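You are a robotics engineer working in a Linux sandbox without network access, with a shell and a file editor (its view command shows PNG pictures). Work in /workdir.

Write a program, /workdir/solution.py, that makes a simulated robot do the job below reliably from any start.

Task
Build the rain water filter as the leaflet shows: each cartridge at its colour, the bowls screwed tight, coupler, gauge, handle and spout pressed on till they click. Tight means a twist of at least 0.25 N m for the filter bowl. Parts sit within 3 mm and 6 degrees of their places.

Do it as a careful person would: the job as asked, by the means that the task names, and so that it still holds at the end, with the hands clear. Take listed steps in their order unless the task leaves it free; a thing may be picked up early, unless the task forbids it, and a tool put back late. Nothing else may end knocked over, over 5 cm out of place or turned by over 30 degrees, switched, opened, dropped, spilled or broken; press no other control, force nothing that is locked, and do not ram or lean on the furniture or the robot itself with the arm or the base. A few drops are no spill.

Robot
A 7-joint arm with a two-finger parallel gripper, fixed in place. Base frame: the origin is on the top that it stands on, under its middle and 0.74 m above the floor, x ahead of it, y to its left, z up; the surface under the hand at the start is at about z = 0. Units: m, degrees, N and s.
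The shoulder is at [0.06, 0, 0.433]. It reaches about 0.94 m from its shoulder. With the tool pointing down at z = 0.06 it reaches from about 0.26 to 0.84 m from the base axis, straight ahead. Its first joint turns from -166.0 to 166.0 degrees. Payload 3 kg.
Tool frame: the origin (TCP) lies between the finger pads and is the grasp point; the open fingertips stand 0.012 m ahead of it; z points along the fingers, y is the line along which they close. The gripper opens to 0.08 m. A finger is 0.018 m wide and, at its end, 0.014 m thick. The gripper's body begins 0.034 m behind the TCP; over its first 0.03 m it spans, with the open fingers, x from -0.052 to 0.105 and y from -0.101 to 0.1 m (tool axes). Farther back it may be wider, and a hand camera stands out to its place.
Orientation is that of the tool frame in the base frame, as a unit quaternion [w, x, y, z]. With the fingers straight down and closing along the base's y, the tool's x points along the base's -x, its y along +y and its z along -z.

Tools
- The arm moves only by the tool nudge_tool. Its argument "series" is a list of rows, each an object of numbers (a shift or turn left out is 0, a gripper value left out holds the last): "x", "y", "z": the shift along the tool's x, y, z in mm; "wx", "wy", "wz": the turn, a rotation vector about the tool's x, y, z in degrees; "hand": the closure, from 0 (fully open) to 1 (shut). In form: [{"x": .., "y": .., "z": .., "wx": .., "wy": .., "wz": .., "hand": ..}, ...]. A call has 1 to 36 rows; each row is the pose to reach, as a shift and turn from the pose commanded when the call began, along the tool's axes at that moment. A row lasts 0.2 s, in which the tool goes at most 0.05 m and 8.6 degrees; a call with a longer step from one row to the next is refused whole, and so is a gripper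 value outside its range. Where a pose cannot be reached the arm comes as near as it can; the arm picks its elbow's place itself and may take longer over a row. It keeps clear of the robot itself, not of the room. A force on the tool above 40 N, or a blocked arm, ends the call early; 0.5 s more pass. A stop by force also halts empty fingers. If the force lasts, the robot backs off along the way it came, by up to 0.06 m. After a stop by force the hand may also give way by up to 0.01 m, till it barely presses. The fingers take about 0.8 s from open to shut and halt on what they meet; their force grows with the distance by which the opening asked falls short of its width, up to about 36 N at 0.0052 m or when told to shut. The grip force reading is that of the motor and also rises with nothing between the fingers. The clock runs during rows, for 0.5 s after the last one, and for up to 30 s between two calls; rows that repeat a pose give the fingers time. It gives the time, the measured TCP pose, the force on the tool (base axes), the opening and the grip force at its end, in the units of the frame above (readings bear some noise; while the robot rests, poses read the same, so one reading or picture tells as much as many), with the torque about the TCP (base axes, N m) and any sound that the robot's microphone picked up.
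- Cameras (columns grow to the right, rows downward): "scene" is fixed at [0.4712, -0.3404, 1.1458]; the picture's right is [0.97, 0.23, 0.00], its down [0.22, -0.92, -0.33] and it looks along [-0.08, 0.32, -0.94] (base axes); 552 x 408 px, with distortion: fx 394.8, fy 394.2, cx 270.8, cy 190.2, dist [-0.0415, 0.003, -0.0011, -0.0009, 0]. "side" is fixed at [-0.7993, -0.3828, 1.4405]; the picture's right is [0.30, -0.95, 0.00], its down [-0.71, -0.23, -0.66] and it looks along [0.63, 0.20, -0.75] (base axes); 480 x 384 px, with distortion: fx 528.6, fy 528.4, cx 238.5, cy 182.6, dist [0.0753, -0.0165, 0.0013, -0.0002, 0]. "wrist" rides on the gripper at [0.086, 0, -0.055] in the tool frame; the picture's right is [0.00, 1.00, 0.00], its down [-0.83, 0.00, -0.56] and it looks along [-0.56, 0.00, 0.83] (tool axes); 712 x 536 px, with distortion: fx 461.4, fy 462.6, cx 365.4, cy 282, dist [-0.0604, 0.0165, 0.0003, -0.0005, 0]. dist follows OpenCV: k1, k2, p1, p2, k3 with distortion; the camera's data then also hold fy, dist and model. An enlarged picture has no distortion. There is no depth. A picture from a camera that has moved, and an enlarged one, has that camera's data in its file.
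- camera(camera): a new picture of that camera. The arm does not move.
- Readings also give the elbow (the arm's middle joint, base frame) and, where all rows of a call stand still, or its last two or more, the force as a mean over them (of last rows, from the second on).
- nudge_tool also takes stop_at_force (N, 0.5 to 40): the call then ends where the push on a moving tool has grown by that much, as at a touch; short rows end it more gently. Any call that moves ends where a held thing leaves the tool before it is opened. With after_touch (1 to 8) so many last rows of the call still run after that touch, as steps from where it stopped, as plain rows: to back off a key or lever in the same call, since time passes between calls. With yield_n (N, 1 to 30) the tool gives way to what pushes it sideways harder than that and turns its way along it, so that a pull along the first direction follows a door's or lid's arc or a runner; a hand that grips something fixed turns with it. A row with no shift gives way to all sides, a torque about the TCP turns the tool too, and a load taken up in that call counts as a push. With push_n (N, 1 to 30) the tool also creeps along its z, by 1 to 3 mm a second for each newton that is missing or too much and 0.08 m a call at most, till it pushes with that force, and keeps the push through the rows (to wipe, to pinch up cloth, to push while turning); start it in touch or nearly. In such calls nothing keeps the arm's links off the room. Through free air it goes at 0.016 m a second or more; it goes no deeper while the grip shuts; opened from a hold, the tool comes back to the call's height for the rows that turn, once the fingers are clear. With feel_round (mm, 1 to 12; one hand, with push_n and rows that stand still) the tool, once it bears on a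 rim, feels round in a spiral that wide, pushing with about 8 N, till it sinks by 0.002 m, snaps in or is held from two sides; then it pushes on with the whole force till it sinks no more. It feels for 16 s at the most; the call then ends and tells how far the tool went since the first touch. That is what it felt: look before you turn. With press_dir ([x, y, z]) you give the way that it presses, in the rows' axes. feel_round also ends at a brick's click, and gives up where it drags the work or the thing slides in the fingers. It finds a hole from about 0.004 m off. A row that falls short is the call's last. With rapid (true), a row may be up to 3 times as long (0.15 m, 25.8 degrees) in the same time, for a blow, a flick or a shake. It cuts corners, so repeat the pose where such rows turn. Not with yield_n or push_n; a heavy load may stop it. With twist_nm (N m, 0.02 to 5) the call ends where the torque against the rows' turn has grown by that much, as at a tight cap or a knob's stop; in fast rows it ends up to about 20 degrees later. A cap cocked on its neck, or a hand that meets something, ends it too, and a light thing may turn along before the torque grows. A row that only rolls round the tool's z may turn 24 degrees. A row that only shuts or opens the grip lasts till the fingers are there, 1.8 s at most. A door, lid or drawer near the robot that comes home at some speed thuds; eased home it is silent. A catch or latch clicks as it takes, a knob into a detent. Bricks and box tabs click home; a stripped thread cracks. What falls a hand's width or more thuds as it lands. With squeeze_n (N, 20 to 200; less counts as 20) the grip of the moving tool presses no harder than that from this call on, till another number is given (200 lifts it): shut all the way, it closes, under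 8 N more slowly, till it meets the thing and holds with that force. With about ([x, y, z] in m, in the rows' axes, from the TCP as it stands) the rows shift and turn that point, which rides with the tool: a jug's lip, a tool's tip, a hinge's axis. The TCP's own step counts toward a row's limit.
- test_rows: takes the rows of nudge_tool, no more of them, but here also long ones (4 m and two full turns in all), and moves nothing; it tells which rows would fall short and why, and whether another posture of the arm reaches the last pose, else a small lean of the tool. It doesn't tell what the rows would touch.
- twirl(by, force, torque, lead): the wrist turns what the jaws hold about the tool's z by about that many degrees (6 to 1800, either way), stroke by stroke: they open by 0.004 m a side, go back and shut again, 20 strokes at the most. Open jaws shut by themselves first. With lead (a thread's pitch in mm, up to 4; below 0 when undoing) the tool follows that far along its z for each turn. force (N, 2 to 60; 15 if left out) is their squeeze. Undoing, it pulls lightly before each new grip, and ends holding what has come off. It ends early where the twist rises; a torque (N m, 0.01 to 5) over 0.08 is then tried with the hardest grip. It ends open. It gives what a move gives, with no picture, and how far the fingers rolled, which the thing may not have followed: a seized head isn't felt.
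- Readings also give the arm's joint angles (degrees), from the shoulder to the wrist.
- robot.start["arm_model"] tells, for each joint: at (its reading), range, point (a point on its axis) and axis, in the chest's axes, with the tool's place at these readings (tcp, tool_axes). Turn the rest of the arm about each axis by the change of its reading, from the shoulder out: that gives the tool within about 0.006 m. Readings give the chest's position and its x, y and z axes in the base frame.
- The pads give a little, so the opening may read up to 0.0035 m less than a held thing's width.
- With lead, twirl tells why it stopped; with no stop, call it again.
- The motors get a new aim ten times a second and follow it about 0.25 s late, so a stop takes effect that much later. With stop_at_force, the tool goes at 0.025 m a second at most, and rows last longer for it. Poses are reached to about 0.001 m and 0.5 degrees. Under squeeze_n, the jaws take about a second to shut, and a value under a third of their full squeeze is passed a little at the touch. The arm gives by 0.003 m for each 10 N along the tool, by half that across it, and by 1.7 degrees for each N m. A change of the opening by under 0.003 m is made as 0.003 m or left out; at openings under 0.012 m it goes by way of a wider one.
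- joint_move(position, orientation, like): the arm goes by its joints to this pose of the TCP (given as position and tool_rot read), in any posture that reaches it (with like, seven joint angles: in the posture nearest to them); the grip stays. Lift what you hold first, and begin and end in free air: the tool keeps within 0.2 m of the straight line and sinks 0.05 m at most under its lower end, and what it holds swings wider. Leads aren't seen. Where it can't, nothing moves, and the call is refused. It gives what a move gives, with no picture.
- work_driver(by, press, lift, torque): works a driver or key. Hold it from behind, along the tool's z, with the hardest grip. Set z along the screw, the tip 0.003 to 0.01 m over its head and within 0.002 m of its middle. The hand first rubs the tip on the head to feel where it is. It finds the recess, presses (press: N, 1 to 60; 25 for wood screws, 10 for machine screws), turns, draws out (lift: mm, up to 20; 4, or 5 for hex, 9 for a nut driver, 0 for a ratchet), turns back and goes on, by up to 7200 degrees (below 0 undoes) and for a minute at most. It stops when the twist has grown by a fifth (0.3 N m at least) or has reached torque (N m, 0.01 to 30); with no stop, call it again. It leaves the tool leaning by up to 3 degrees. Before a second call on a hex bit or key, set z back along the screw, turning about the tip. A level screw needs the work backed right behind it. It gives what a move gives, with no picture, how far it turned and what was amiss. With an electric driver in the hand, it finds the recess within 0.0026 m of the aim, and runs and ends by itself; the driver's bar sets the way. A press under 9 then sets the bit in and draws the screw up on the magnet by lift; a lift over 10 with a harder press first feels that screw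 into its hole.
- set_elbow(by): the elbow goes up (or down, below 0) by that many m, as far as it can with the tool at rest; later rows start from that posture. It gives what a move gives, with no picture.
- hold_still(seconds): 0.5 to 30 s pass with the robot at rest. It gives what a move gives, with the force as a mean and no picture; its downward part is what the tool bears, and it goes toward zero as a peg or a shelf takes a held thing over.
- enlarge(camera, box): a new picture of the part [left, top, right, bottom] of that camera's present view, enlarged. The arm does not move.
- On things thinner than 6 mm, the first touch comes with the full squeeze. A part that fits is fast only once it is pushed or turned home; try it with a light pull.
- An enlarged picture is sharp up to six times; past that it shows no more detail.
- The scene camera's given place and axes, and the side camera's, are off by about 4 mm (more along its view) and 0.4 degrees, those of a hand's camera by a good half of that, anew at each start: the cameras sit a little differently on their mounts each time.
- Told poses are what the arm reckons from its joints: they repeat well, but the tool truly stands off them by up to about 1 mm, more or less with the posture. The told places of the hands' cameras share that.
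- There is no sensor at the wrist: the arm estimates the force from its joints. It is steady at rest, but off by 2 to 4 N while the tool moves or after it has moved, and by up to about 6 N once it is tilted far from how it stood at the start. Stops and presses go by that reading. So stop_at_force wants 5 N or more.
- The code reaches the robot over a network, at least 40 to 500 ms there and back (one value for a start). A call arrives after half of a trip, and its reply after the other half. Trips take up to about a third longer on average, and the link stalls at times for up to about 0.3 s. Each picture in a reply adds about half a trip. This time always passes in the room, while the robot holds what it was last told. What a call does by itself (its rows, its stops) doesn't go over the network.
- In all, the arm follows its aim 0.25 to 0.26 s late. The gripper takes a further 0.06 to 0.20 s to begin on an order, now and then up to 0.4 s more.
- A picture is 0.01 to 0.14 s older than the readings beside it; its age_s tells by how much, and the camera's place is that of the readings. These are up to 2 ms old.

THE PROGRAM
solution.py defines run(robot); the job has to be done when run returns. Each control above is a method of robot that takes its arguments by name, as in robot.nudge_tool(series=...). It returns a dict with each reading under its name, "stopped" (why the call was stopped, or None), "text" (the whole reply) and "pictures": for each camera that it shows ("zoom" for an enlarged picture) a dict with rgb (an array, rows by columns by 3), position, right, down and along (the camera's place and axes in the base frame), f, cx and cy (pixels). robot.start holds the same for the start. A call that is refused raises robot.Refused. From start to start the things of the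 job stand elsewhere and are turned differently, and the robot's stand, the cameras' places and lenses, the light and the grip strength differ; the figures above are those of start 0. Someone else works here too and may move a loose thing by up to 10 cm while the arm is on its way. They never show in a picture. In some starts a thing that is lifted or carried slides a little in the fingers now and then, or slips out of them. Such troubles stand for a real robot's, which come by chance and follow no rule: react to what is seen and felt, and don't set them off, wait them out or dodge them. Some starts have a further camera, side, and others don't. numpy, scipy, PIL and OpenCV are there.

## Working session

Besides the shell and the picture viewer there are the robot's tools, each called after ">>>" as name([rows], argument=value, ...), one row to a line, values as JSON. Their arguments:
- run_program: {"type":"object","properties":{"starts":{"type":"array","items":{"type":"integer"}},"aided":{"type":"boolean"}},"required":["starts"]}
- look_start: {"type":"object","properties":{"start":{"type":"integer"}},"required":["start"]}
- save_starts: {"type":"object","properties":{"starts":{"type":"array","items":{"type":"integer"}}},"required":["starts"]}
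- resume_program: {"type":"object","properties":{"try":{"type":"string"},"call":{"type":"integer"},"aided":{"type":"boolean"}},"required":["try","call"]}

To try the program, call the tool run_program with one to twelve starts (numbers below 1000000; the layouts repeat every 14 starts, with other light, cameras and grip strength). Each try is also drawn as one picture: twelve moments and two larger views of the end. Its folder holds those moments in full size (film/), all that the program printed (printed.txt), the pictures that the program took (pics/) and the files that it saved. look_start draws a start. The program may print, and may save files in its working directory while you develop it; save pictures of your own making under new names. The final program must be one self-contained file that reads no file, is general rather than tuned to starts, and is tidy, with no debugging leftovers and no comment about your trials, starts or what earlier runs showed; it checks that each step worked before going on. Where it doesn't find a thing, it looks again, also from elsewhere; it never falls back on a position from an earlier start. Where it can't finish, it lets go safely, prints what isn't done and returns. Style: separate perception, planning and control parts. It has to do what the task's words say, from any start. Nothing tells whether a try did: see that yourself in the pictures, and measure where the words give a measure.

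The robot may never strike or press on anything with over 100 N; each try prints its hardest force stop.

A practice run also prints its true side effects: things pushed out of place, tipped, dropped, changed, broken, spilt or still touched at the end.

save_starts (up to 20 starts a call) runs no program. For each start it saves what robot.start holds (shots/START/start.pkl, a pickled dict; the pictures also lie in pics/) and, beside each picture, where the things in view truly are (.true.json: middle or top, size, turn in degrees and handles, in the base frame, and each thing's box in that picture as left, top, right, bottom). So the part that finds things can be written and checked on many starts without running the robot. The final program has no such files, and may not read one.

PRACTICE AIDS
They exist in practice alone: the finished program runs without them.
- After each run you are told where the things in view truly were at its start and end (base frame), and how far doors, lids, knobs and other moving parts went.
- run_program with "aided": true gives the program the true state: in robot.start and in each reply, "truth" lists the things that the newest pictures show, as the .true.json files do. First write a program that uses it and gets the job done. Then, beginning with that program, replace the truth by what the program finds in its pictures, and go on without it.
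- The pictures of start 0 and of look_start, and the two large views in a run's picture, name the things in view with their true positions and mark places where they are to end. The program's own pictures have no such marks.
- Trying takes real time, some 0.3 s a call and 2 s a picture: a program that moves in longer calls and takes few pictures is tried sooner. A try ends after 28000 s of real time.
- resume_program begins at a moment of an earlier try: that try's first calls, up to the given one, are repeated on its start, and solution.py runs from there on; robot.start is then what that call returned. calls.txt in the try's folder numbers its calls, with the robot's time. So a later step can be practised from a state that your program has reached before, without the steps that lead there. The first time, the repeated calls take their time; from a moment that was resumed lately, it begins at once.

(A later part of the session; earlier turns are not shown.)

```bash
cd /workdir && cat src/i_hand.py src/j_work.py src/k_job.py
```

```text
# ======================================================================================
# Control: the robot's calls, the handling of one part, and the job as a whole
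# ======================================================================================

class Setback(Exception):
    """A step has not gone as planned."""


class Hand:
    """The robot's calls, with its last readings and the sounds that it has heard."""

    GIVE_ALONG, GIVE_ACROSS = 0.0003, 0.00015  # how far the arm yields to each newton
    TOUCH, BUMP = 6.0, 11.0  # forces that end a move

    def __init__(self, robot):
        self.robot, self.reading, self.sounds = robot, robot.start, []

    def call(self, name, **arguments):
        reply = getattr(self.robot, name)(**arguments)
        if "joint angles" in reply:
            self.reading = reply
        if reply.get("heard"):
            self.sounds.append(str(reply["heard"]))
        return reply

    @property
    def tool(self):
        return Pose.of_reading(self.reading)

    @property
    def q(self):
        return np.array(self.reading["joint angles"], float)

    @property
    def gap(self):
        return self.reading["finger_gap"]

    @property
    def force(self):
        return np.array(self.reading["ft_force"], float)

    def rows(self, poses):
        back = self.tool.inverse()
        return [dict(zip(("x", "y", "z", "wx", "wy", "wz"), map(float, [*(1000 * step.p), *rotation_vector(step.R)])))
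                for step in (back @ pose for pose in poses)]

    def way(self, poses, length, angle=6.0):
        return [pose for start, end in zip([self.tool, *poses], poses) for pose in start.line_to(end, length, angle)]

    def can_follow(self, *poses):
        return not self.call("test_rows", series=self.rows(self.way(poses, 0.03, 15)[:36])).get("would fall short")

    def move(self, *poses, guard=BUMP, length=0.008):
        """Goes straight through some poses and stops at a rise in force; tells whether it got there."""
        way = self.way(poses, length)
        for first in range(0, len(way), 34):
            some = way[first:first + 34]
            if self.call("nudge_tool", series=self.rows(some + some[-1:]), stop_at_force=guard)["stopped"]:
                return False
        distance, angle = self.tool.gap_to(poses[-1])
        return distance < 0.002 + guard * self.GIVE_ALONG and angle < 2.5

    def swing(self, arm, goal, halvings=2):
        """Goes to a posture by the joints, in pieces short enough for their way to be known."""
        start = self.q
        pieces = int(np.abs(goal - start)[:6].max() / 55) + 1
        for q in np.linspace(start, goal, pieces + 1)[1:]:
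            pose = arm.tool(q)
            try:
                reply = self.call("joint_move", position=pose.p.tolist(), orientation=pose.quaternion(), like=q.tolist())
            except self.robot.Refused:
                if not (halvings and all(self.swing(arm, stop, halvings - 1) for stop in ((self.q + q) / 2, q))):
                    return False
            else:
                if reply["stopped"]:
                    raise Setback(f"the arm stopped on its way: {reply['stopped']}")
        return True

    def open_to(self, gap):
        if abs(gap - self.gap) > 0.0015:
            self.call("nudge_tool", series=[{"hand": float(1 - gap / JAW_RANGE)}])

    def shut(self, squeeze=200.0):
        self.call("nudge_tool", series=[{"hand": 1.0}] * 3, squeeze_n=squeeze)

    def give(self, force):
        """How far the arm yields to a force."""
        axis = self.tool.axis
        return self.GIVE_ACROSS * force + (self.GIVE_ALONG - self.GIVE_ACROSS) * axis * (axis @ force)

    def shift(self, by):
        """A short, slow shift of the aim, for work in touch."""
        self.call("nudge_tool", series=self.rows(self.way([self.tool.shifted(by)], 0.0015) + [self.tool.shifted(by)]))

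    def press(self, free, limit, floor, done=lambda: False):
        """Presses straight down till the push stays at a limit, it is done, or the tool is at a floor.

        The force is reckoned from its reading in free air. Sideways force is given way to.
        """
        for _ in range(24):
            load, height = self.force - free, self.tool.p[2]
            if done() or height < floor:
                break
            sideways = load * (1, 1, 0) * max(1 - 3.0 / max(np.linalg.norm(load[:2]), 1e-6), 0)
            more = np.clip(limit + 1.0 - load[2], 0, 10)
            self.shift(self.give(0.7 * sideways - more * Z) if load[2] > 3 or load[2] + more > limit
                       else self.give(0.7 * sideways) - 0.002 * Z)
            if load[2] > limit - 3 and height - self.tool.p[2] < 0.0002:
                break

    def relax(self, free):
        """Takes the load off the tool."""
        for _ in range(3):
            if np.linalg.norm(self.force - free) > 4.0:
                self.shift(self.give(0.85 * (self.force - free)))

    def picture(self):
        height, width = 536, 712
        return self.call("enlarge", camera="wrist", box=[0, 0, width, height])["pictures"]["zoom"]


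class Worker:
    """Looks at things, and picks, carries and places one part at a time."""

    def __init__(self, robot):
        self.hand, self.arm, self.scene = Hand(robot), Arm(robot.start), Scene()
        self.mount, self.cast = Pose(), (0.05, -0.005)
        self.held, self.grasp = None, None  # the part in the fingers, and how it sits there
        self.way_back = []  # tool poses that lead back to free air
        self.shunned = []

    def planner(self, part=None):
        return Planner(self.arm, self.scene, part or self.held, self.shunned)

    def look(self):
        if self.held:
            self.held.pose = self.hand.tool @ self.grasp.pose.inverse()
        return View(self.hand.picture(), self.mount, self.cast, [(fingers(round(1000 * self.hand.gap)), self.hand.tool)])

    def go(self, posture):
        """Goes through free air to a posture."""
        carried = hand_points()
        if self.held:
            carried = np.concatenate([carried, self.grasp.pose.inverse()(self.held.kind.shape.points(0.012))])
        planner = self.planner()
        for attempt in range(3):
            stops = planner.route(self.hand.q, posture, carried, direct=attempt == 0)
            if stops is None:
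                break
            if all(self.hand.swing(self.arm, stop) for stop in stops):
                return self.check_hold()
        self.shunned.append(posture)
        raise Setback("no way there")

    def look_at(self, point, distance, seen_from=()):
        """A view of a point from about a distance, or None if the arm cannot get one."""
        for reach in (1.0, 1.25, 1.6):
            posture = self.planner().viewpoint(point, reach * distance, self.hand.q, [view.pose for view in seen_from])
            if posture is not None:
                with contextlib.suppress(Setback):
                    self.go(posture)
                    return self.look()
        return None

    def enter(self, station):
        """Goes to the top of a station, and makes sure that the arm can get down from there."""
        self.go(station.posture)
        self.way_back = [station.top]
        if not self.hand.can_follow(station.above if self.held else station.aside, station.tool, *station.work):
            self.shunned.append(station.posture)
            raise Setback("the arm cannot get down there")

    def advance(self, *poses):
        """Moves among the things, where nothing should be met."""
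        arrived = self.hand.move(*poses)
        self.check_hold()
        if not arrived:
            self.shunned.append(self.hand.q)
            raise Setback("something is in the way")

    def retreat(self):
        way, self.way_back = self.way_back, []
        if way and not self.hand.move(*way, guard=25.0, length=0.012):
            self.hand.move(self.hand.tool.shifted(Z * max(way[-1].p[2] - self.hand.tool.p[2], 0.01)), guard=25.0)

    def check_hold(self):
        if self.held and self.hand.gap < 0.4 * self.grasp.width:
            part, self.held = self.held, None
            self.scene.lose(part, self.hand.tool.p * (1, 1, 0))
            raise Setback("it has slipped out of the fingers")

    def sight(self, part, station, view, thorough):
        """The station for the part as a view shows it."""
        if not self.scene.shows(view, part):
            return station
        pose = self.scene.find_again([view], part, thorough)
        if pose is None:
            self.scene.lose(part, part.centre)
            raise Setback("it is not where it was")
        part.pose = pose
        pose = part.kind.nearest(pose, station.pose)
        distance, angle = pose.gap_to(station.pose)
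        tool = pose @ station.grasp.pose
        if distance > 0.012 or angle > 12 or (distance > 0.002 and np.isinf(self.planner(part).hand_costs(
                tool.R[None], tool.p[None], station.grasp.opening, station.grasp.slack)[0])):
            raise Setback("it lies otherwise than it seemed")
        return station.at(pose)

    def pick(self, part, station):
        """Takes the part and lifts it to free air."""
        grasp = station.grasp
        self.hand.open_to(grasp.opening)
        if not any(self.scene.in_sight(pose @ CAMERA, part) for pose in (station.top, station.aside.shifted(0.04 * Z))):
            view = self.look_at(part.centre, 0.25)
            station = self.sight(part, station, view, True) if view else station
        self.enter(station)
        station = self.sight(part, station, self.look(), True)
        tips = station.aside(fingers(round(1000 * grasp.opening)).corners)[:, 2].min()
        clear = np.clip(part.pose(part.kind.shape.corners)[:, 2].max() + 0.012 - tips, 0.03, station.rise)
        self.advance(station.top, station.aside.shifted(clear * Z))
        station = self.sight(part, station, self.look(), False)
        self.way_back = [station.aside, station.top]
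        if grasp.slack:
            self.advance(station.aside.shifted(clear * Z), station.tool.shifted(0.005 * Z))
            if not self.hand.move(station.tool.shifted(-0.0005 * Z), guard=Hand.TOUCH, length=0.001):
                self.hand.shift(0.0003 * Z)
        else:
            self.advance(station.aside.shifted(clear * Z), station.aside, station.tool)
        self.hand.shut()
        if not 0.7 * grasp.width - 0.001 < self.hand.gap < grasp.width + 0.003:
            self.hand.open_to(grasp.opening)
            self.shunned.append(self.hand.q)
            raise Setback(f"the fingers closed to {1000 * self.hand.gap:.0f} mm")
        settled = station.pose.inverse() @ Pose(self.hand.tool.p, station.tool.R)
        self.held, self.grasp = part, grasp.moved_to(settled.shifted(-settled.R[:, 1] * ((settled.p - grasp.pose.p) @ settled.R[:, 1])))
        part.fixed, self.way_back = False, [station.above, station.top]
        self.hand.move(station.tool.shifted(0.022 * Z), guard=32.0)
        self.retreat()
        self.check_hold()

    def look_at_held(self):
        """A view, from which the held part's place in the fingers is brought up to date."""
        view, tool, part = self.look(), self.hand.tool, self.held
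        fit = fit_held(view, part, tool)
        if fit.support > Scene.LIKELY:
            part.pose = fit.pose
            self.grasp = self.grasp.moved_to(fit.pose.inverse() @ tool)
        view.hand.append(part.body)
        return view

    def hover(self, station, height, locate):
        """Brings the held part to a height over its goal, which views locate; returns the station as corrected."""
        self.enter(station)
        views, planned = [], station
        for attempt in range(5):
            views.append(self.look_at_held())
            goal = self.held.kind.nearest(locate(views[-2:]), planned.pose)
            station = planned.at(goal, self.grasp.in_line_with(planned.grasp, self.held.kind))
            distance, angle = station.tool.gap_to(planned.tool)
            if distance > 0.015 or angle > 10:
                raise Setback("it has shifted in the fingers")
            aim = station.tool.shifted(Z * min(height, station.rise))
            self.way_back = [station.above, station.top]
            distance, angle = self.hand.tool.gap_to(aim)
            self.advance(*[station.above] * (attempt == 0), aim)
            if attempt and distance < 0.0015 and angle < 1.2:
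                break
        return station

    def release(self, station, opening=None):
        """Lets go of the held part where it is, and goes back to free air."""
        part, tool = self.held, self.hand.tool
        part.pose, self.held = tool @ self.grasp.pose.inverse(), None
        self.hand.open_to(opening or self.grasp.opening)
        self.way_back = [tool.ahead(-station.back), tool.ahead(-station.back).shifted(Z * station.rise)]
        self.retreat()

    def put_down(self, station):
        """Sets the held part on the table."""
        part = self.held
        station = self.hover(station, 0.015, lambda views: station.pose)
        free = self.hand.force
        self.hand.move(station.tool.shifted(-0.003 * Z), guard=Hand.TOUCH, length=0.001)
        self.check_hold()
        if self.hand.tool.p[2] > station.tool.p[2] + 0.006:
            raise Setback("the place on the table is taken")
        self.hand.relax(free)
        self.release(station)
        part.pose = station.pose

    def rake(self, part, station):
        """Cages a small part in the bore of the held cartridge and draws it along the station's work."""
        def locate(views):
            part.pose = self.scene.fit_resting(views, part.kind, part.pose, (part, self.held)).pose
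            return station.pose.shifted(part.centre - centre)

        centre = part.centre
        caged = self.hover(station, RAKE_DEPTH + 0.015, locate)
        self.advance(caged.tool)
        way = [caged.tool.shifted(pose.p - station.tool.p) for pose in station.work]
        self.hand.move(*way[:-1])
        part.pose = part.pose.shifted((self.hand.tool.p - caged.tool.p) * (1, 1, 0))
        self.way_back = [self.hand.tool.shifted(0.06 * Z)]
        self.retreat()
        self.check_hold()

    def insert(self, seat, station, locate):
        """Sets the held part into its seat and presses it home; tells whether it is felt or heard to be there."""
        station = self.hover(station, seat.depth + 0.008, locate)
        hand, home, free = self.hand, station.tool.p[2], self.hand.force
        hand.sounds.clear()
        hand.move(station.tool.shifted(-0.002 * Z), guard=Hand.TOUCH, length=0.001)
        self.check_hold()
        if hand.tool.p[2] - home > seat.depth - 0.003:
            hand.press(free, 10.0, home + seat.depth - 0.003)
        if hand.tool.p[2] - home > seat.depth - 0.002:
            hand.call("nudge_tool", series=[{}] * 3, push_n=max(0.8 * seat.push, 8.0), feel_round=4.0,
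                      press_dir=(-Z @ hand.tool.R).tolist())
            self.check_hold()
        if hand.tool.p[2] - home > seat.depth - 0.002:
            hand.relax(free)
            raise Setback("it does not go in")
        if seat.push:
            for limit in (seat.push, seat.push + 6):
                if not hand.sounds and (limit == seat.push or seat.clicks or hand.tool.p[2] > home + 0.0015):
                    hand.press(free, limit, home - 0.006, lambda: seat.clicks and hand.sounds)
        sunk = hand.tool.p[2] < home + 0.002
        hand.relax(free)
        self.release(station)
        return bool(hand.sounds) if seat.clicks else sunk

    def hang_seal(self, station, locate):
        """Sets the held seal on top of its boss, and lets it go so that it hangs round the boss."""
        station = self.hover(station, 0.026, locate)
        free = self.hand.force
        self.hand.move(station.tool.shifted(-0.003 * Z), guard=Hand.TOUCH, length=0.001)
        self.check_hold()
        if self.hand.tool.p[2] > station.tool.p[2] + 0.005:
            raise Setback("it does not get down to the boss")
        self.hand.relax(free)
        self.release(station, 0.009)

    def push_home(self, part, station, locate, limit):
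        """Presses on a part that sits high, with the fingertips."""
        self.hand.open_to(station.grasp.opening)
        self.enter(station)
        station = station.at(part.kind.nearest(locate([self.look()]), station.pose))
        self.way_back = [station.aside, station.top]
        self.advance(station.top, station.aside.shifted(0.024 * Z), station.tool.shifted(0.024 * Z))
        free = self.hand.force
        self.hand.sounds.clear()
        self.hand.move(station.tool.shifted(-0.001 * Z), guard=Hand.TOUCH, length=0.001)
        self.hand.press(free, limit, station.tool.p[2] - 0.003)
        self.hand.relax(free)
        self.way_back = [station.above, station.top]
        self.retreat()

    def screw(self, station, locate):
        """Turns a bowl down its thread, stroke by stroke, till it is tight."""
        hand = self.hand
        hand.open_to(station.grasp.opening)
        self.enter(station)
        stroke = 15 * len(station.work)
        station = station.at(BOWL.nearest(locate([self.look()]), station.pose))
        self.way_back = [station.aside, station.top]
        self.advance(station.top, station.aside, station.tool)
        turned = 0.0
        while turned < 1500:
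            hand.shut()
            if not 0.054 < hand.gap < 0.062:
                hand.open_to(station.grasp.opening)
                raise Setback("the fingers do not find the bowl")
            start = hand.tool
            arc = [station.tool.turned(turn(Z, -angle), station.pose.p).shifted(-Z * THREAD_PITCH_MM / 1000 * angle / 360)
                   for angle in steps(0, stroke, 5.0)[1:]]
            stopped = hand.call("nudge_tool", series=hand.rows(arc), twist_nm=0.5)["stopped"]
            angle = start.gap_to(hand.tool)[1]
            turned += angle
            print("stroke", round(turned), stopped, hand.reading["torque"], hand.force, hand.tool.p[2], hand.sounds)
            hand.open_to(station.grasp.opening)
            back = [station.tool.turned(turn(Z, -part), station.pose.p) for part in steps(angle, 0, 7.5)[1:]]
            hand.call("nudge_tool", series=hand.rows(back))
            if stopped:
                break
        self.retreat()
        return turned


class Job(Worker):
    """Surveys the table, and builds the parts in as the leaflet orders."""

    TRIES = 9  # setbacks that one seat may have

    def __init__(self, robot):
        super().__init__(robot)
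        self.built, self.labels = {}, {}  # the part at each seat that is done; the shade of each cartridge's label
        self.setbacks = collections.Counter()

    def sweep(self, radius=0.5, height=0.78, bearings=(-105, -70, -35, 0, 35, 70, 105)):
        """Views straight down from high up, all round the robot's front."""
        views = []
        for angle in sorted(bearings, reverse=self.hand.q[0] > 0):
            out = heading(angle)
            camera = Pose(self.arm.shoulder * (1, 1, 0) + radius * out + height * Z, np.column_stack([np.cross(out, Z), -out, -Z]))
            posture, _ = self.planner().best_posture([camera @ CAMERA.inverse()])
            with contextlib.suppress(Setback):
                if posture is not None:
                    self.go(posture)
                    views.append(self.look())
        return views

    def survey(self):
        self.hand.call("nudge_tool", series=self.hand.rows(self.hand.way([self.hand.tool.shifted(0.12 * Z)], 0.03)))
        views = self.sweep()
        self.cast = colour_cast(views)
        for view in views:
            view.adjust(self.mount, self.cast)
        if not self.scene.find_furniture(views):
            views += self.sweep(0.42, 0.7, (-120, -85, -50, -15, 15, 50, 85, 120))
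            if not self.scene.find_furniture(views):
                raise Setback("the manifold, the rack, the block of fittings or the leaflet is not to be seen")
        near = []
        for x in (0.1, -0.1, 0.05, -0.05, 0.0):
            view = self.look_at(self.scene.manifold.pose((x, 0, DECK)), 0.3, near)
            near += [view] if view else []
        self.mount = self.scene.calibrate(near, views)
        self.labels = dict(zip(LEAFLET[1], self.scene.label_shades(near)))
        self.scene.find_parts(views + near)
        self.search()

    def search(self):
        """Looks for the parts that are missing: about where they were lost, then from high up, then from lower down."""
        for place in self.scene.lost_at[:]:
            views = []
            for distance in (0.36, 0.42):
                view = self.look_at(place, distance, views) if self.scene.missing() else None
                if view:
                    views.append(view)
                    self.scene.refresh(views)
        self.scene.lost_at.clear()
        for radius, height, bearings in ((0.5, 0.78, range(-105, 106, 35)), (0.36, 0.55, range(-120, 121, 30)),
                                         (0.66, 0.55, range(-100, 101, 25))):
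            if self.scene.missing():
                self.scene.refresh(self.sweep(radius, height, bearings))

    def place_of(self, seat):
        return self.scene.manifold.pose @ seat.pose

    def goal_of(self, seat):
        """The pose in which a part is let go at its seat."""
        return self.place_of(seat).shifted(Z * {SEAL: BOSS_TOP - DECK, BOWL: 0.007}.get(seat.kind, 0.0))

    def locator(self, seat, pose):
        """What tells from views where a pose at a seat lies."""
        under = self.built[LEAFLET[1][LEAFLET[2].index(seat)]] if seat.kind is PLUG else self.scene.manifold
        return lambda views: self.scene.correction(views, under, pose.p, self.held) @ pose

    def part_for(self, seat):
        """The loose part for a seat: the cartridge of its colour, or else the one that is nearest."""
        if seat.kind in self.scene.missing():
            self.search()
        loose = [thing for thing in self.scene.of(seat.kind) if not thing.fixed]
        if not loose or (seat.kind is CARTRIDGE and CARTRIDGE in self.scene.missing()):
            raise Setback("it is not to be found")
        if seat.kind is CARTRIDGE:
            seats = sorted((other for other in self.labels if other not in self.built), key=self.labels.get)
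            return sorted(loose, key=lambda thing: thing.shade)[seats.index(seat)]
        if self.held in loose:
            return self.held
        loose.sort(key=lambda thing: np.linalg.norm(thing.centre - self.place_of(seat).p))
        return loose[self.setbacks[seat] // 3 % len(loose)]

    def set_aside(self):
        """Puts the held part on the table."""
        station = self.planner().put_down(self.grasp)
        if station is None:
            raise Setback("there is no way to put it down")
        self.put_down(station)

    def draw_out(self, part, seat):
        """Draws a small part that the hand cannot get at into the open; tells whether there was a way to."""
        capped = [self.built[under] for under, over in zip(LEAFLET[1], LEAFLET[2]) if over in self.built]
        rakes = [thing for thing in self.scene.of(CARTRIDGE) if thing not in capped]
        plan = self.planner(part).raking(self.goal_of(seat), rakes)
        if plan:
            rake, transfer = plan
            self.pick(rake, transfer.pick)
            self.built = {other: thing for other, thing in self.built.items() if thing is not rake}
            self.rake(part, transfer.place)
        return bool(plan)

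    def clear_pockets(self):
        """Moves the small parts into the open that would be hard to get at by the time of their turn."""
        for seat in (LEAFLET[2][1], LEAFLET[4][0]):
            later = self.scene.with_things([Thing(other.kind, self.place_of(other), True) for step in LEAFLET for other in step
                                            if step[0].pose.p[2] > DECK and LEAFLET.index(step) < (2 if seat.kind is PLUG else 4)])
            for part in self.scene.of(seat.kind):
                if Planner(self.arm, later, part, self.shunned).next_transfer(self.goal_of(seat))[1] > 5.5:
                    if self.held:
                        self.set_aside()
                    planner = self.planner(part)
                    transfer = planner.to_table(part.kind.rests[0], 4.0)
                    if transfer:
                        self.pick(part, transfer.pick)
                        self.put_down(transfer.place)
                    else:
                        self.draw_out(part, seat)

    def bring(self, seat):
        """Gets the part for a seat into the fingers, by way of the table if need be; returns the station at the seat."""
        goal = self.goal_of(seat)
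        for _ in range(4):
            part = self.part_for(seat)
            if self.held:
                station = self.held is part and self.planner().reach([self.grasp], part.kind.alike(goal))
                if station and station.cost < 6 and self.setbacks[seat] % 3 < 2:
                    return station
                self.set_aside()
            transfer, _ = self.planner(part).next_transfer(goal)
            if transfer is None:
                if part.kind in (PLUG, STRAINER) and self.draw_out(part, seat):
                    raise Setback("it had to be drawn into the open first")
                raise Setback("the hand cannot get at it")
            self.pick(part, transfer.pick)
            if np.linalg.norm(transfer.place.pose.p - goal.p) < 1e-6:
                return transfer.place
            self.put_down(transfer.place)
        raise Setback("it does not come upright")

    def height_at(self, seat, part):
        """How far above its seat a part is seen to sit; it is lost if it is not there."""
        views = [self.look()]
        for _ in range(2):
            height = self.scene.height_at(views, part, self.place_of(seat), seat.depth)
            if height is not None:
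                return height
            views = [self.look_at(self.place_of(seat)(part.kind.shape.centre), 0.22, views) or views[0]]
        self.scene.lose(part, part.centre)
        raise Setback("it is not at its seat")

    def build(self, seat):
        station = self.bring(seat)
        part, place = self.held, self.place_of(seat)
        locate = self.locator(seat, self.goal_of(seat))
        if seat.kind is SEAL:
            self.hang_seal(station, locate)
            home = False
        else:
            home = self.insert(seat, station, locate)
        part.pose, part.fixed = place, True
        height = self.height_at(seat, part)
        print(seat.name, "home", home, "height", height)
        if seat.kind is SEAL:
            station = self.planner(part).reach(SEAL_PRESSES, SEAL.alike(place))
            self.push_home(part, station, self.locator(seat, place), 22.0)
            print("pressed, height", self.height_at(seat, part))
        if seat.kind is BOWL:
            station = self.planner(part).screwing(place)
            print("turned", self.screw(station, self.locator(seat, place)), self.height_at(seat, part))
        self.built[seat] = part

    def open_seats(self):
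        return [seat for step in LEAFLET for seat in step if seat not in self.built]

    def next_seat(self):
        """The seat to do now: in the leaflet's first open step, the bosses near the robot first."""
        step = next(step for step in LEAFLET if any(seat not in self.built for seat in step))
        seats = [seat for seat in step if seat not in self.built]
        if len(step) == len(BOSS_X):
            seats.sort(key=lambda seat: np.linalg.norm((self.place_of(seat).p - self.arm.shoulder)[:2]))
        return min(seats, key=lambda seat: self.setbacks[seat] // 5)

    def attempt(self, name, action, *arguments):
        """Tries a step; after a setback the hand is back in free air."""
        try:
            action(*arguments)
            return True
        except Setback as setback:
            print(f"{name}: {setback}")
            self.retreat()
            return False

    def work(self):
        if not self.labels:
            self.survey()
            any(self.attempt("clearing", self.clear_pockets) for _ in range(4))
        while self.open_seats():
            seat = self.next_seat()
            if self.attempt(seat.name, self.build, seat):
                self.shunned.clear()
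            else:
                self.setbacks[seat] += 1
                if self.setbacks[seat] >= self.TRIES:
                    break


def run(robot):
    job = Job(robot)
    job.work()
```

```bash
cd /workdir && cat src/g_scene.py && cat dev/tail.py dev/build.py
```

```text
def brightness(view, points):
    """The log brightness of those points that a view shows."""
    rows, columns, _ = view.cells(view.project(points[view.visible(points)]))
    return np.log(view.rgb[rows, columns].mean(-1) + 8.0)


def dial_turned(view, pose):
    """The gauge's pose, turned about its axis as the red and the green arc of its dial show."""
    out = circle(1.0, 0.02)
    ring = np.concatenate([out * radius + 0.038 * Z for radius in np.arange(0.010, 0.016, 0.0005)])
    rows, columns, _ = view.cells(view.project(pose(ring)))
    green = view.tints()[rows, columns, 1] - view.cast[1]
    arc = bearing(unit(np.clip(green, 0.05, 0.15) @ ring - 0.05 * ring.sum(0)))
    return pose @ Pose(R=turn(Z, arc - GREEN_ARC))


def fit_held(view, part, tool):
    """Where a part sits in the fingers: it may have slid along the pads, and turned about the line between them."""
    twist = 0.7 if part.kind.round else 2.5
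    fits = []
    for slide, swing, tries in ((0.0015, 2.0, 500), (0.006, 10.0, 4000)):
        spread = doubt((slide, 0.0005, slide), (twist, swing, twist))
        fits.append(EdgeFitter([view], part.kind.shape, part.pose, spread, tool).run(tries))
        if fits[0].support > 0.55:
            break
    return fits[-1] if fits[-1].support > fits[0].support + 0.08 else fits[0]


class Scene:
    """What is known of the table and of the things on it."""

    FURNITURE = {MANIFOLD: DECK, HOLDER: HOLDER_TOP, RACK: 0.01, BOARD: 0.002}
    SURE, LIKELY = 0.5, 0.38  # shares of edges that are met

    def __init__(self):
        self.things, self.table = [Thing(STAND, Pose(), fixed=True)], None
        self.lost_at, self.random = [], np.random.default_rng(0)

    def of(self, kind):
        return [thing for thing in self.things if thing.kind is kind]

    @property
    def manifold(self):
        return self.of(MANIFOLD)[0]

    def missing(self):
        return [kind for kind, count in PARTS.items() if len(self.of(kind)) < count]

    def lose(self, part, place):
        self.things.remove(part)
        self.lost_at.append(place)

    def with_things(self, more):
        scene = copy.copy(self)
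        scene.things = self.things + more
        return scene

    def covers(self, views, but=()):
        return [Cover(view, [thing for thing in self.things if thing not in but], self.table) for view in views]

    def screens(self, point, but=()):
        """The bodies that may hide something at a point."""
        return [thing.body for thing in self.things if thing not in but
                and np.linalg.norm(thing.centre - point) < thing.kind.shape.size + 0.15]

    def level(self, points):
        """The height of the top that things at these points would rest on."""
        heights = np.zeros(len(points))
        for kind, top in ((RACK, RACK_TOP), (HOLDER, HOLDER_TOP), (MANIFOLD, DECK)):
            for thing in self.of(kind):
                heights[(np.abs(thing.pose.inverse()(points)) < kind.shape.bounds[1])[:, :2].all(1)] = top
        return heights

    def holes(self, kind):
        """The upright poses that the block of fittings offers a part."""
        return [holder.pose @ Pose((HOLDER_PITCH * x, HOLDER_PITCH * y, HOLDER_TOP - kind.stem), turn(Z, yaw))
                for holder in self.of(HOLDER) for x, y in itertools.product((-1, 0, 1), repeat=2)
                for yaw in range(0, 1 if kind.round else 360, 15)]

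    def find_furniture(self, views):
        """Finds the table and the big things, and brings the views into line with them."""
        if self.table is None:
            self.table = Plan(self.covers(views), 0.0).table_corners()
        self.things = [thing for thing in self.things if thing.fixed or thing.kind in PARTS]
        for kind, height in self.FURNITURE.items():
            if not self.of(kind):
                score, pose = Plan(self.covers(views), height).match(kind)
                spread = doubt(np.array([0.025, 0.025, 0]) * kind.shape.size, (0, 0, 2))
                fit = max((EdgeFitter(views, kind.shape, pose @ Pose(R=turn(Z, yaw)), spread).run(800)
                           for yaw in (0, 180)), key=lambda fit: fit.support)
                if score > 0.3 and fit.support > 0.25:
                    self.things.append(Thing(kind, fit.pose))
        fit_mount(views, [thing for thing in self.things if thing.kind in self.FURNITURE], doubt(0, (0.01, 0.2, 0.2)))
        return all(map(self.of, self.FURNITURE))

    def candidates(self, views, kind, allowed, known=(), keep=12):
        """Fits of a kind that the views suggest, the best first. Known things are those that are looked for anew."""
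        seeds = self.holes(kind) + [thing.pose for thing in known]
        seeds = [pose for pose in seeds if allowed(pose(kind.shape.centre)[None], 0.0)[0]]
        search = PaintSearch(kind, self.covers(views, known), self.random)
        poses = [pose for score, pose in search.run(allowed, self.level, seeds, keep) if score > 0.25]
        for centre in [pose(kind.shape.centre) for pose in poses if kind is PLUG]:
            if all(pose.axis[2] < 0.99 or np.linalg.norm(pose(kind.shape.centre) - centre) > 0.01 for pose in poses):
                poses.append(search.polish(Pose([*centre[:2], *self.level(centre[None])]))[1])
        fits = [self.fit_resting(views, kind, pose, known) for pose in poses]
        return sorted((fit for fit in fits if fit.support > self.LIKELY), key=lambda fit: -(
            fit.support + 0.5 * search.score(fit.pose)[0] + 0.1 * (fit.pose.axis[2] > 0.99)))

    def fit_resting(self, views, kind, pose, known=(), tries=200):
        spread = doubt((0.002, 0.002, 0.0005), (0.5, 0.5, 4) if abs(pose.axis[2]) < 0.99 else (0, 0, 4 * (not kind.round)))
        return EdgeFitter(views, kind.shape, pose, spread, screens=self.screens(pose.p, known)).run(tries)

    def overlaps(self, kind, pose, but=()):
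        points = pose(kind.shape.points(kind.shape.size / 6))
        return any((shape.distance(other.inverse()(points)) < -0.003).mean() > 0.03 or
                   (shape is kind.shape and np.linalg.norm(other(shape.centre) - pose(shape.centre)) < 0.02)
                   for shape, other in self.screens(pose.p, but) if shape is not HOLDER.shape)

    def find_parts(self, views):
        """Adds the missing parts that the views show: first the plain cases, then the doubtful ones."""
        for least in (self.SURE, self.SURE, self.LIKELY):
            for kind in self.missing():
                for fit in self.candidates(views, kind, lambda points, slack: np.hypot(*points.T[:2]) < 1.1):
                    if kind in self.missing() and fit.support > least and not self.overlaps(kind, fit.pose):
                        self.things.append(Thing(kind, fit.pose))
                        self.study(views, self.things[-1])

    def study(self, views, thing):
        """Notes what a part's shape does not tell: a cartridge's shade, and how the gauge's dial is turned."""
        if thing.kind is CARTRIDGE:
            thing.shade = self.shade(views, thing)
        if thing.kind is GAUGE:
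            for view in sorted(views, key=lambda view: -view.pixel_size(thing.centre)):
                if self.shows(view, thing) and unit(view.pose.p - thing.centre) @ thing.pose.axis > 0.3:
                    thing.pose = dial_turned(view, thing.pose)

    def shows(self, view, thing):
        """Whether most of a thing would be in a view."""
        points = thing.pose(thing.kind.shape.points(thing.kind.shape.size / 4))
        return view.visible(points, self.screens(thing.centre, [thing])).mean() > 0.5

    def in_sight(self, camera, thing):
        """Whether a thing lies near the middle of the picture of a camera at a pose."""
        return angle_between(camera.axis, thing.centre - camera.p) < 24

    def find_again(self, views, part, thorough):
        """The pose of a part near where it was, or None. A thorough look also tries its other rests."""
        kind, centre = part.kind, part.centre
        fit = self.fit_resting(views, kind, part.pose, [part])
        if thorough or fit.support < self.LIKELY:
            fits = [other for other in self.candidates(views, kind, lambda points, slack: np.linalg.norm(
                points - centre, axis=1) < 0.03 + slack, [part], 6) if not self.overlaps(kind, other.pose, [part])]
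            if fits and fits[0].support > fit.support + 0.05:
                fit = fits[0]
        if fit.support < self.LIKELY:
            return None
        found = Thing(kind, kind.nearest(fit.pose, part.pose) if kind.round and kind is not GAUGE else fit.pose)
        if kind is GAUGE:
            found.pose = Pose(fit.pose.p, turn_onto(part.pose.axis, fit.pose.axis) @ part.pose.R)
            self.with_things([]).study(views, found)
        return found.pose

    def refresh(self, views):
        """Drops the loose parts that the views show to be gone, and adds those that they show anew."""
        for thing in [thing for thing in self.things if thing.kind in PARTS and not thing.fixed]:
            showing = [view for view in views if self.shows(view, thing)]
            if showing and self.fit_resting(showing, thing.kind, thing.pose, [thing]).support < 0.3:
                self.things.remove(thing)
        self.find_parts(views)

    def calibrate(self, near, far):
        """The camera's mount, from near views of the furniture; all views and the furniture are set right with it."""
        mount, furniture = Pose(), [thing for thing in self.things if thing.kind in self.FURNITURE]
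        for view in near + far:
            view.adjust(mount, view.cast)
        self.manifold.pose = EdgeFitter(near, *self.manifold.body, doubt((0.004, 0.004, 0), (0, 0, 0.7))).run().pose
        mount = fit_mount(near, [self.manifold], doubt(0.003, 0.4))
        for view in near + far:
            view.adjust(mount, view.cast)
        for thing in furniture:
            if thing is not self.manifold:
                thing.pose = EdgeFitter(near + far, *thing.body, doubt((0.004, 0.004, 0), (0, 0, 1.5))).run().pose
        self.manifold.fixed = True
        return mount

    def correction(self, views, thing, point, held=None):
        """The small move that takes a fixed thing, about a point, to where near views show it."""
        spread = doubt((0.001, 0.001, 0.0005), 0.15 if thing.kind is MANIFOLD else (0.7, 0.7, 0))
        screens = [other.body for other in self.things if other not in (thing, held) and other.fixed and other.kind in PARTS]
        fit = EdgeFitter(views, *thing.body, spread, Pose(point), screens).run(400)
        return fit.pose @ thing.pose.inverse() if fit.support > 0.25 else Pose()

    def height_at(self, views, part, place, depth):
        """How far above its place views show a part to sit, or None if it is not there."""
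        place = self.correction(views, self.manifold, place.p) @ place
        spread = doubt((0.0006, 0.0006, 0.002), (1.5, 1.5, 0 if part.kind.round else 3))
        fits = [(EdgeFitter(views, part.kind.shape, place.shifted(Z * height), spread,
                            screens=self.screens(place.p, [part])).run(300), height) for height in steps(0, depth, 0.006)]
        fit, _ = max(fits, key=lambda pair: pair[0].support - pair[1])
        return float((fit.pose(part.kind.shape.centre) - place(part.kind.shape.centre))[2]) if fit.support > self.LIKELY else None

    def shade(self, views, thing):
        """How bright the side of a cartridge is, against the table about it."""
        points, normals, _ = thing.kind.shape.surface(0.004)
        side = normals[:, :2] @ np.ones(2) != 0
        side &= (points * normals).sum(1) > 0.015
        points, normals = thing.pose(points[side]), normals[side] @ thing.pose.R.T
        shades = []
        for view in views:
            own = brightness(view, points[(unit(view.pose.p - points) * normals).sum(1) > 0.15])
            table = np.log(view.rgb[view.paints[TABLE] > 150].mean(-1) + 8.0)
            if len(own) and len(table):
                shades += list(own - np.median(table))
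        return np.median(shades) if shades else 0.0

    def label_shades(self, views):
        """How bright the colour label at each boss is, against the deck beside it."""
        patch = np.array([(x, y, DECK) for x in steps(-0.016, 0.016, 0.004) for y in (-0.002, 0.0, 0.002)])
        shades = []
        for x in BOSS_X:
            pairs = [[brightness(view, self.manifold.pose(patch + (x + shift, LABEL_Y, 0))) for shift in (0, 0.047)]
                     for view in views]
            shades.append(np.median([np.median(label) - np.median(deck) for label, deck in pairs if len(label) and len(deck)]))
        return shades




# ---- development only ----
import pickle, io, time, traceback, base64, sys
np.set_printoptions(suppress=True, linewidth=200, precision=4)
_NAMED = {k.name: k for k in list(globals().values()) if isinstance(k, Kind)}
_NAMED.update({"seat " + s.name: s for step in LEAFLET for s in step})
_NAMED.update({k: v for k, v in list(globals().items()) if isinstance(v, type) and v.__module__ == Pose.__module__})
_IDS = {id(v): k for k, v in _NAMED.items()}
class _P(pickle.Pickler):
    def persistent_id(s, o): return _IDS.get(id(o))
class _U(pickle.Unpickler):
    def persistent_load(s, k): return _NAMED[k]
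def _dumps(o):
    f = io.BytesIO(); _P(f).dump(o); return f.getvalue()
def _loads(b): return _U(io.BytesIO(b)).load()
class Spy:
    def __init__(s, robot, first=0): s.robot = robot; s.Refused = robot.Refused; s.n = first; s.start = robot.start; s.f = open('calls.pkl', 'wb'); s.t0 = time.time()
    def __getattr__(s, name):
        def f(**kw):
            s.n += 1
            try: r = getattr(s.robot, name)(**kw)
            except s.Refused as e:
                pickle.dump((s.n, name, kw, {'refused': str(e)}), s.f); _log('refused', name, str(e)[:80]); raise
            q = dict(r)
            if name == 'enlarge':
                z = dict(r['pictures']['zoom']); z['rgb'] = cv2.imencode('.png', z['rgb'])[1].tobytes(); q['pictures'] = {'zoom': z}
            pickle.dump((s.n, name, kw, q), s.f); s.f.flush()
            if r.get('stopped') or r.get('heard'): _log(name, 'STOP', str(r.get('stopped'))[:70], r.get('heard'), 'F', r.get('ft_force'), 'p', r.get('position'))
            return r
        return f
_S = {}
def _log(*a):
    if 'spy' in _S: print('%4d %4.0f' % (_S['spy'].n, time.time() - _S['spy'].t0), *a, file=_S['log'], flush=True)
_print = print
def print(*a, **k):
    if 'file' not in k: _log('>>', *a)
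    _print(*a, **k)
def _trace(owner, name, show):
    inner = owner[name] if isinstance(owner, dict) else getattr(owner, name)
    def f(*a, **k):
        r = inner(*a, **k)
        try: _log(name, show(r, *a, **k))
        except Exception as e: _log(name, 'show failed', e)
        return r
    owner.__setitem__(name, f) if isinstance(owner, dict) else setattr(owner, name, f)
def _d(a, b):
    d = a.inverse() @ b; return '%s %s' % ((d.p * 1000).round(1), rotation_vector(d.R).round(1))
def _st(s): return s and 'cost %.1f tilt %.0f w %.0f pitch %.0f p %s q %s' % (s.cost, angle_between(s.tool.axis, -Z), s.grasp.width * 1000, s.grasp.pitch, (s.tool.p * 1000).round(), s.posture.round())
_trace(globals(), 'fit_held', lambda r, v, p, t: '%s %.2f d %s %s' % (p.kind.name, r.support, ((r.pose.p - p.pose.p) @ t.R * 1000).round(1), (rotation_vector(r.pose.R @ p.pose.R.T) @ t.R).round(1)))
_trace(Scene, 'correction', lambda r, s, v, t, p, h=None: '%s %s %s' % (t.kind.name, ((r(p) - p) * 1000).round(2), rotation_vector(r.R).round(2)))
_trace(Scene, 'find_again', lambda r, s, v, p, th: '%s %s' % (p.kind.name, r and '%s d %s tilt %.0f' % ((r.p * 1000).round(1), ((r.p - p.pose.p) * 1000).round(1), angle_between(r.axis, Z))))
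_trace(Scene, 'calibrate', lambda r, s, *a: _d(Pose(), r) + ' manifold %s %.2f' % (s.manifold.pose.p, bearing(s.manifold.pose.R[:, 0])))
_trace(Scene, 'find_parts', lambda r, s, v: 'missing %s' % [k.name for k in s.missing()])
_trace(Scene, 'height_at', lambda r, s, v, p, *a: '%s %s' % (p.kind.name, r and round(r * 1000, 1)))
_trace(Worker, 'enter', lambda r, s, st: _st(st))
_trace(Hand, 'shut', lambda r, s, *a: 'gap %.1f force %s' % (s.gap * 1000, s.reading['grip_force']))
_trace(Hand, 'press', lambda r, s, free, limit, floor, *a: 'limit %s load %s over floor %.1f' % (limit, (s.force - free).round(1), (s.tool.p[2] - floor) * 1000))
_look = Worker.look
def _look2(s):
    v = _look(s); pickle.dump((s.hand.robot.n, _dumps(_state(s))), _S['looks']); _S['looks'].flush(); return v
Worker.look = _look2
def _state(job): return {k: v for k, v in job.__dict__.items() if k != 'hand'}
_attempt = Job.attempt
def _attempt2(s, name, *a):
    _log('=====', name); open('state_%04d.pkl' % s.hand.robot.n, 'wb').write(_dumps(_state(s)))
    if UNTIL and name.startswith(UNTIL): raise SystemExit
    return _attempt(s, name, *a)
Job.attempt = _attempt2
_init = Job.__init__
def _init2(s, robot):
    if RESUME: s.__dict__.update(_loads(base64.b64decode(RESUME[1]))); s.hand = Hand(robot); s.hand.call('hold_still', seconds=0.5)
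    else: _init(s, robot)
Job.__init__ = _init2
_run = run
def run(robot):
    _S.update(spy=Spy(robot, RESUME[0] if RESUME else 0), log=open('log.txt', 'w'), looks=open('looks.pkl', 'wb'))
    try: _run(_S['spy'])
    except SystemExit: pass
    except Exception: print(traceback.format_exc()[-900:])
    _log('end')
"""build.py final | dev [until=NAME] [resume=runs/X/state_N.pkl] [extra=file]"""
import sys,glob,base64,re
o=dict(a.split('=',1) for a in sys.argv[2:]); s=''.join(open(f).read().rstrip('\n')+'\n\n\n' for f in sorted(glob.glob('/workdir/src/*.py'))).rstrip('\n')+'\n'
if sys.argv[1]=='dev':
    r=(int(re.search(r'state_(\d+)',o['resume']).group(1)),base64.b64encode(open(o['resume'],'rb').read()).decode()) if 'resume' in o else None
    s+=open('/workdir/dev/tail.py').read()+'UNTIL=%r\nRESUME=%r\n'%(o.get('until'),r)+(open(o['extra']).read() if 'extra' in o else '')
open('/workdir/solution.py','w').write(s); compile(s,'s','exec')
```

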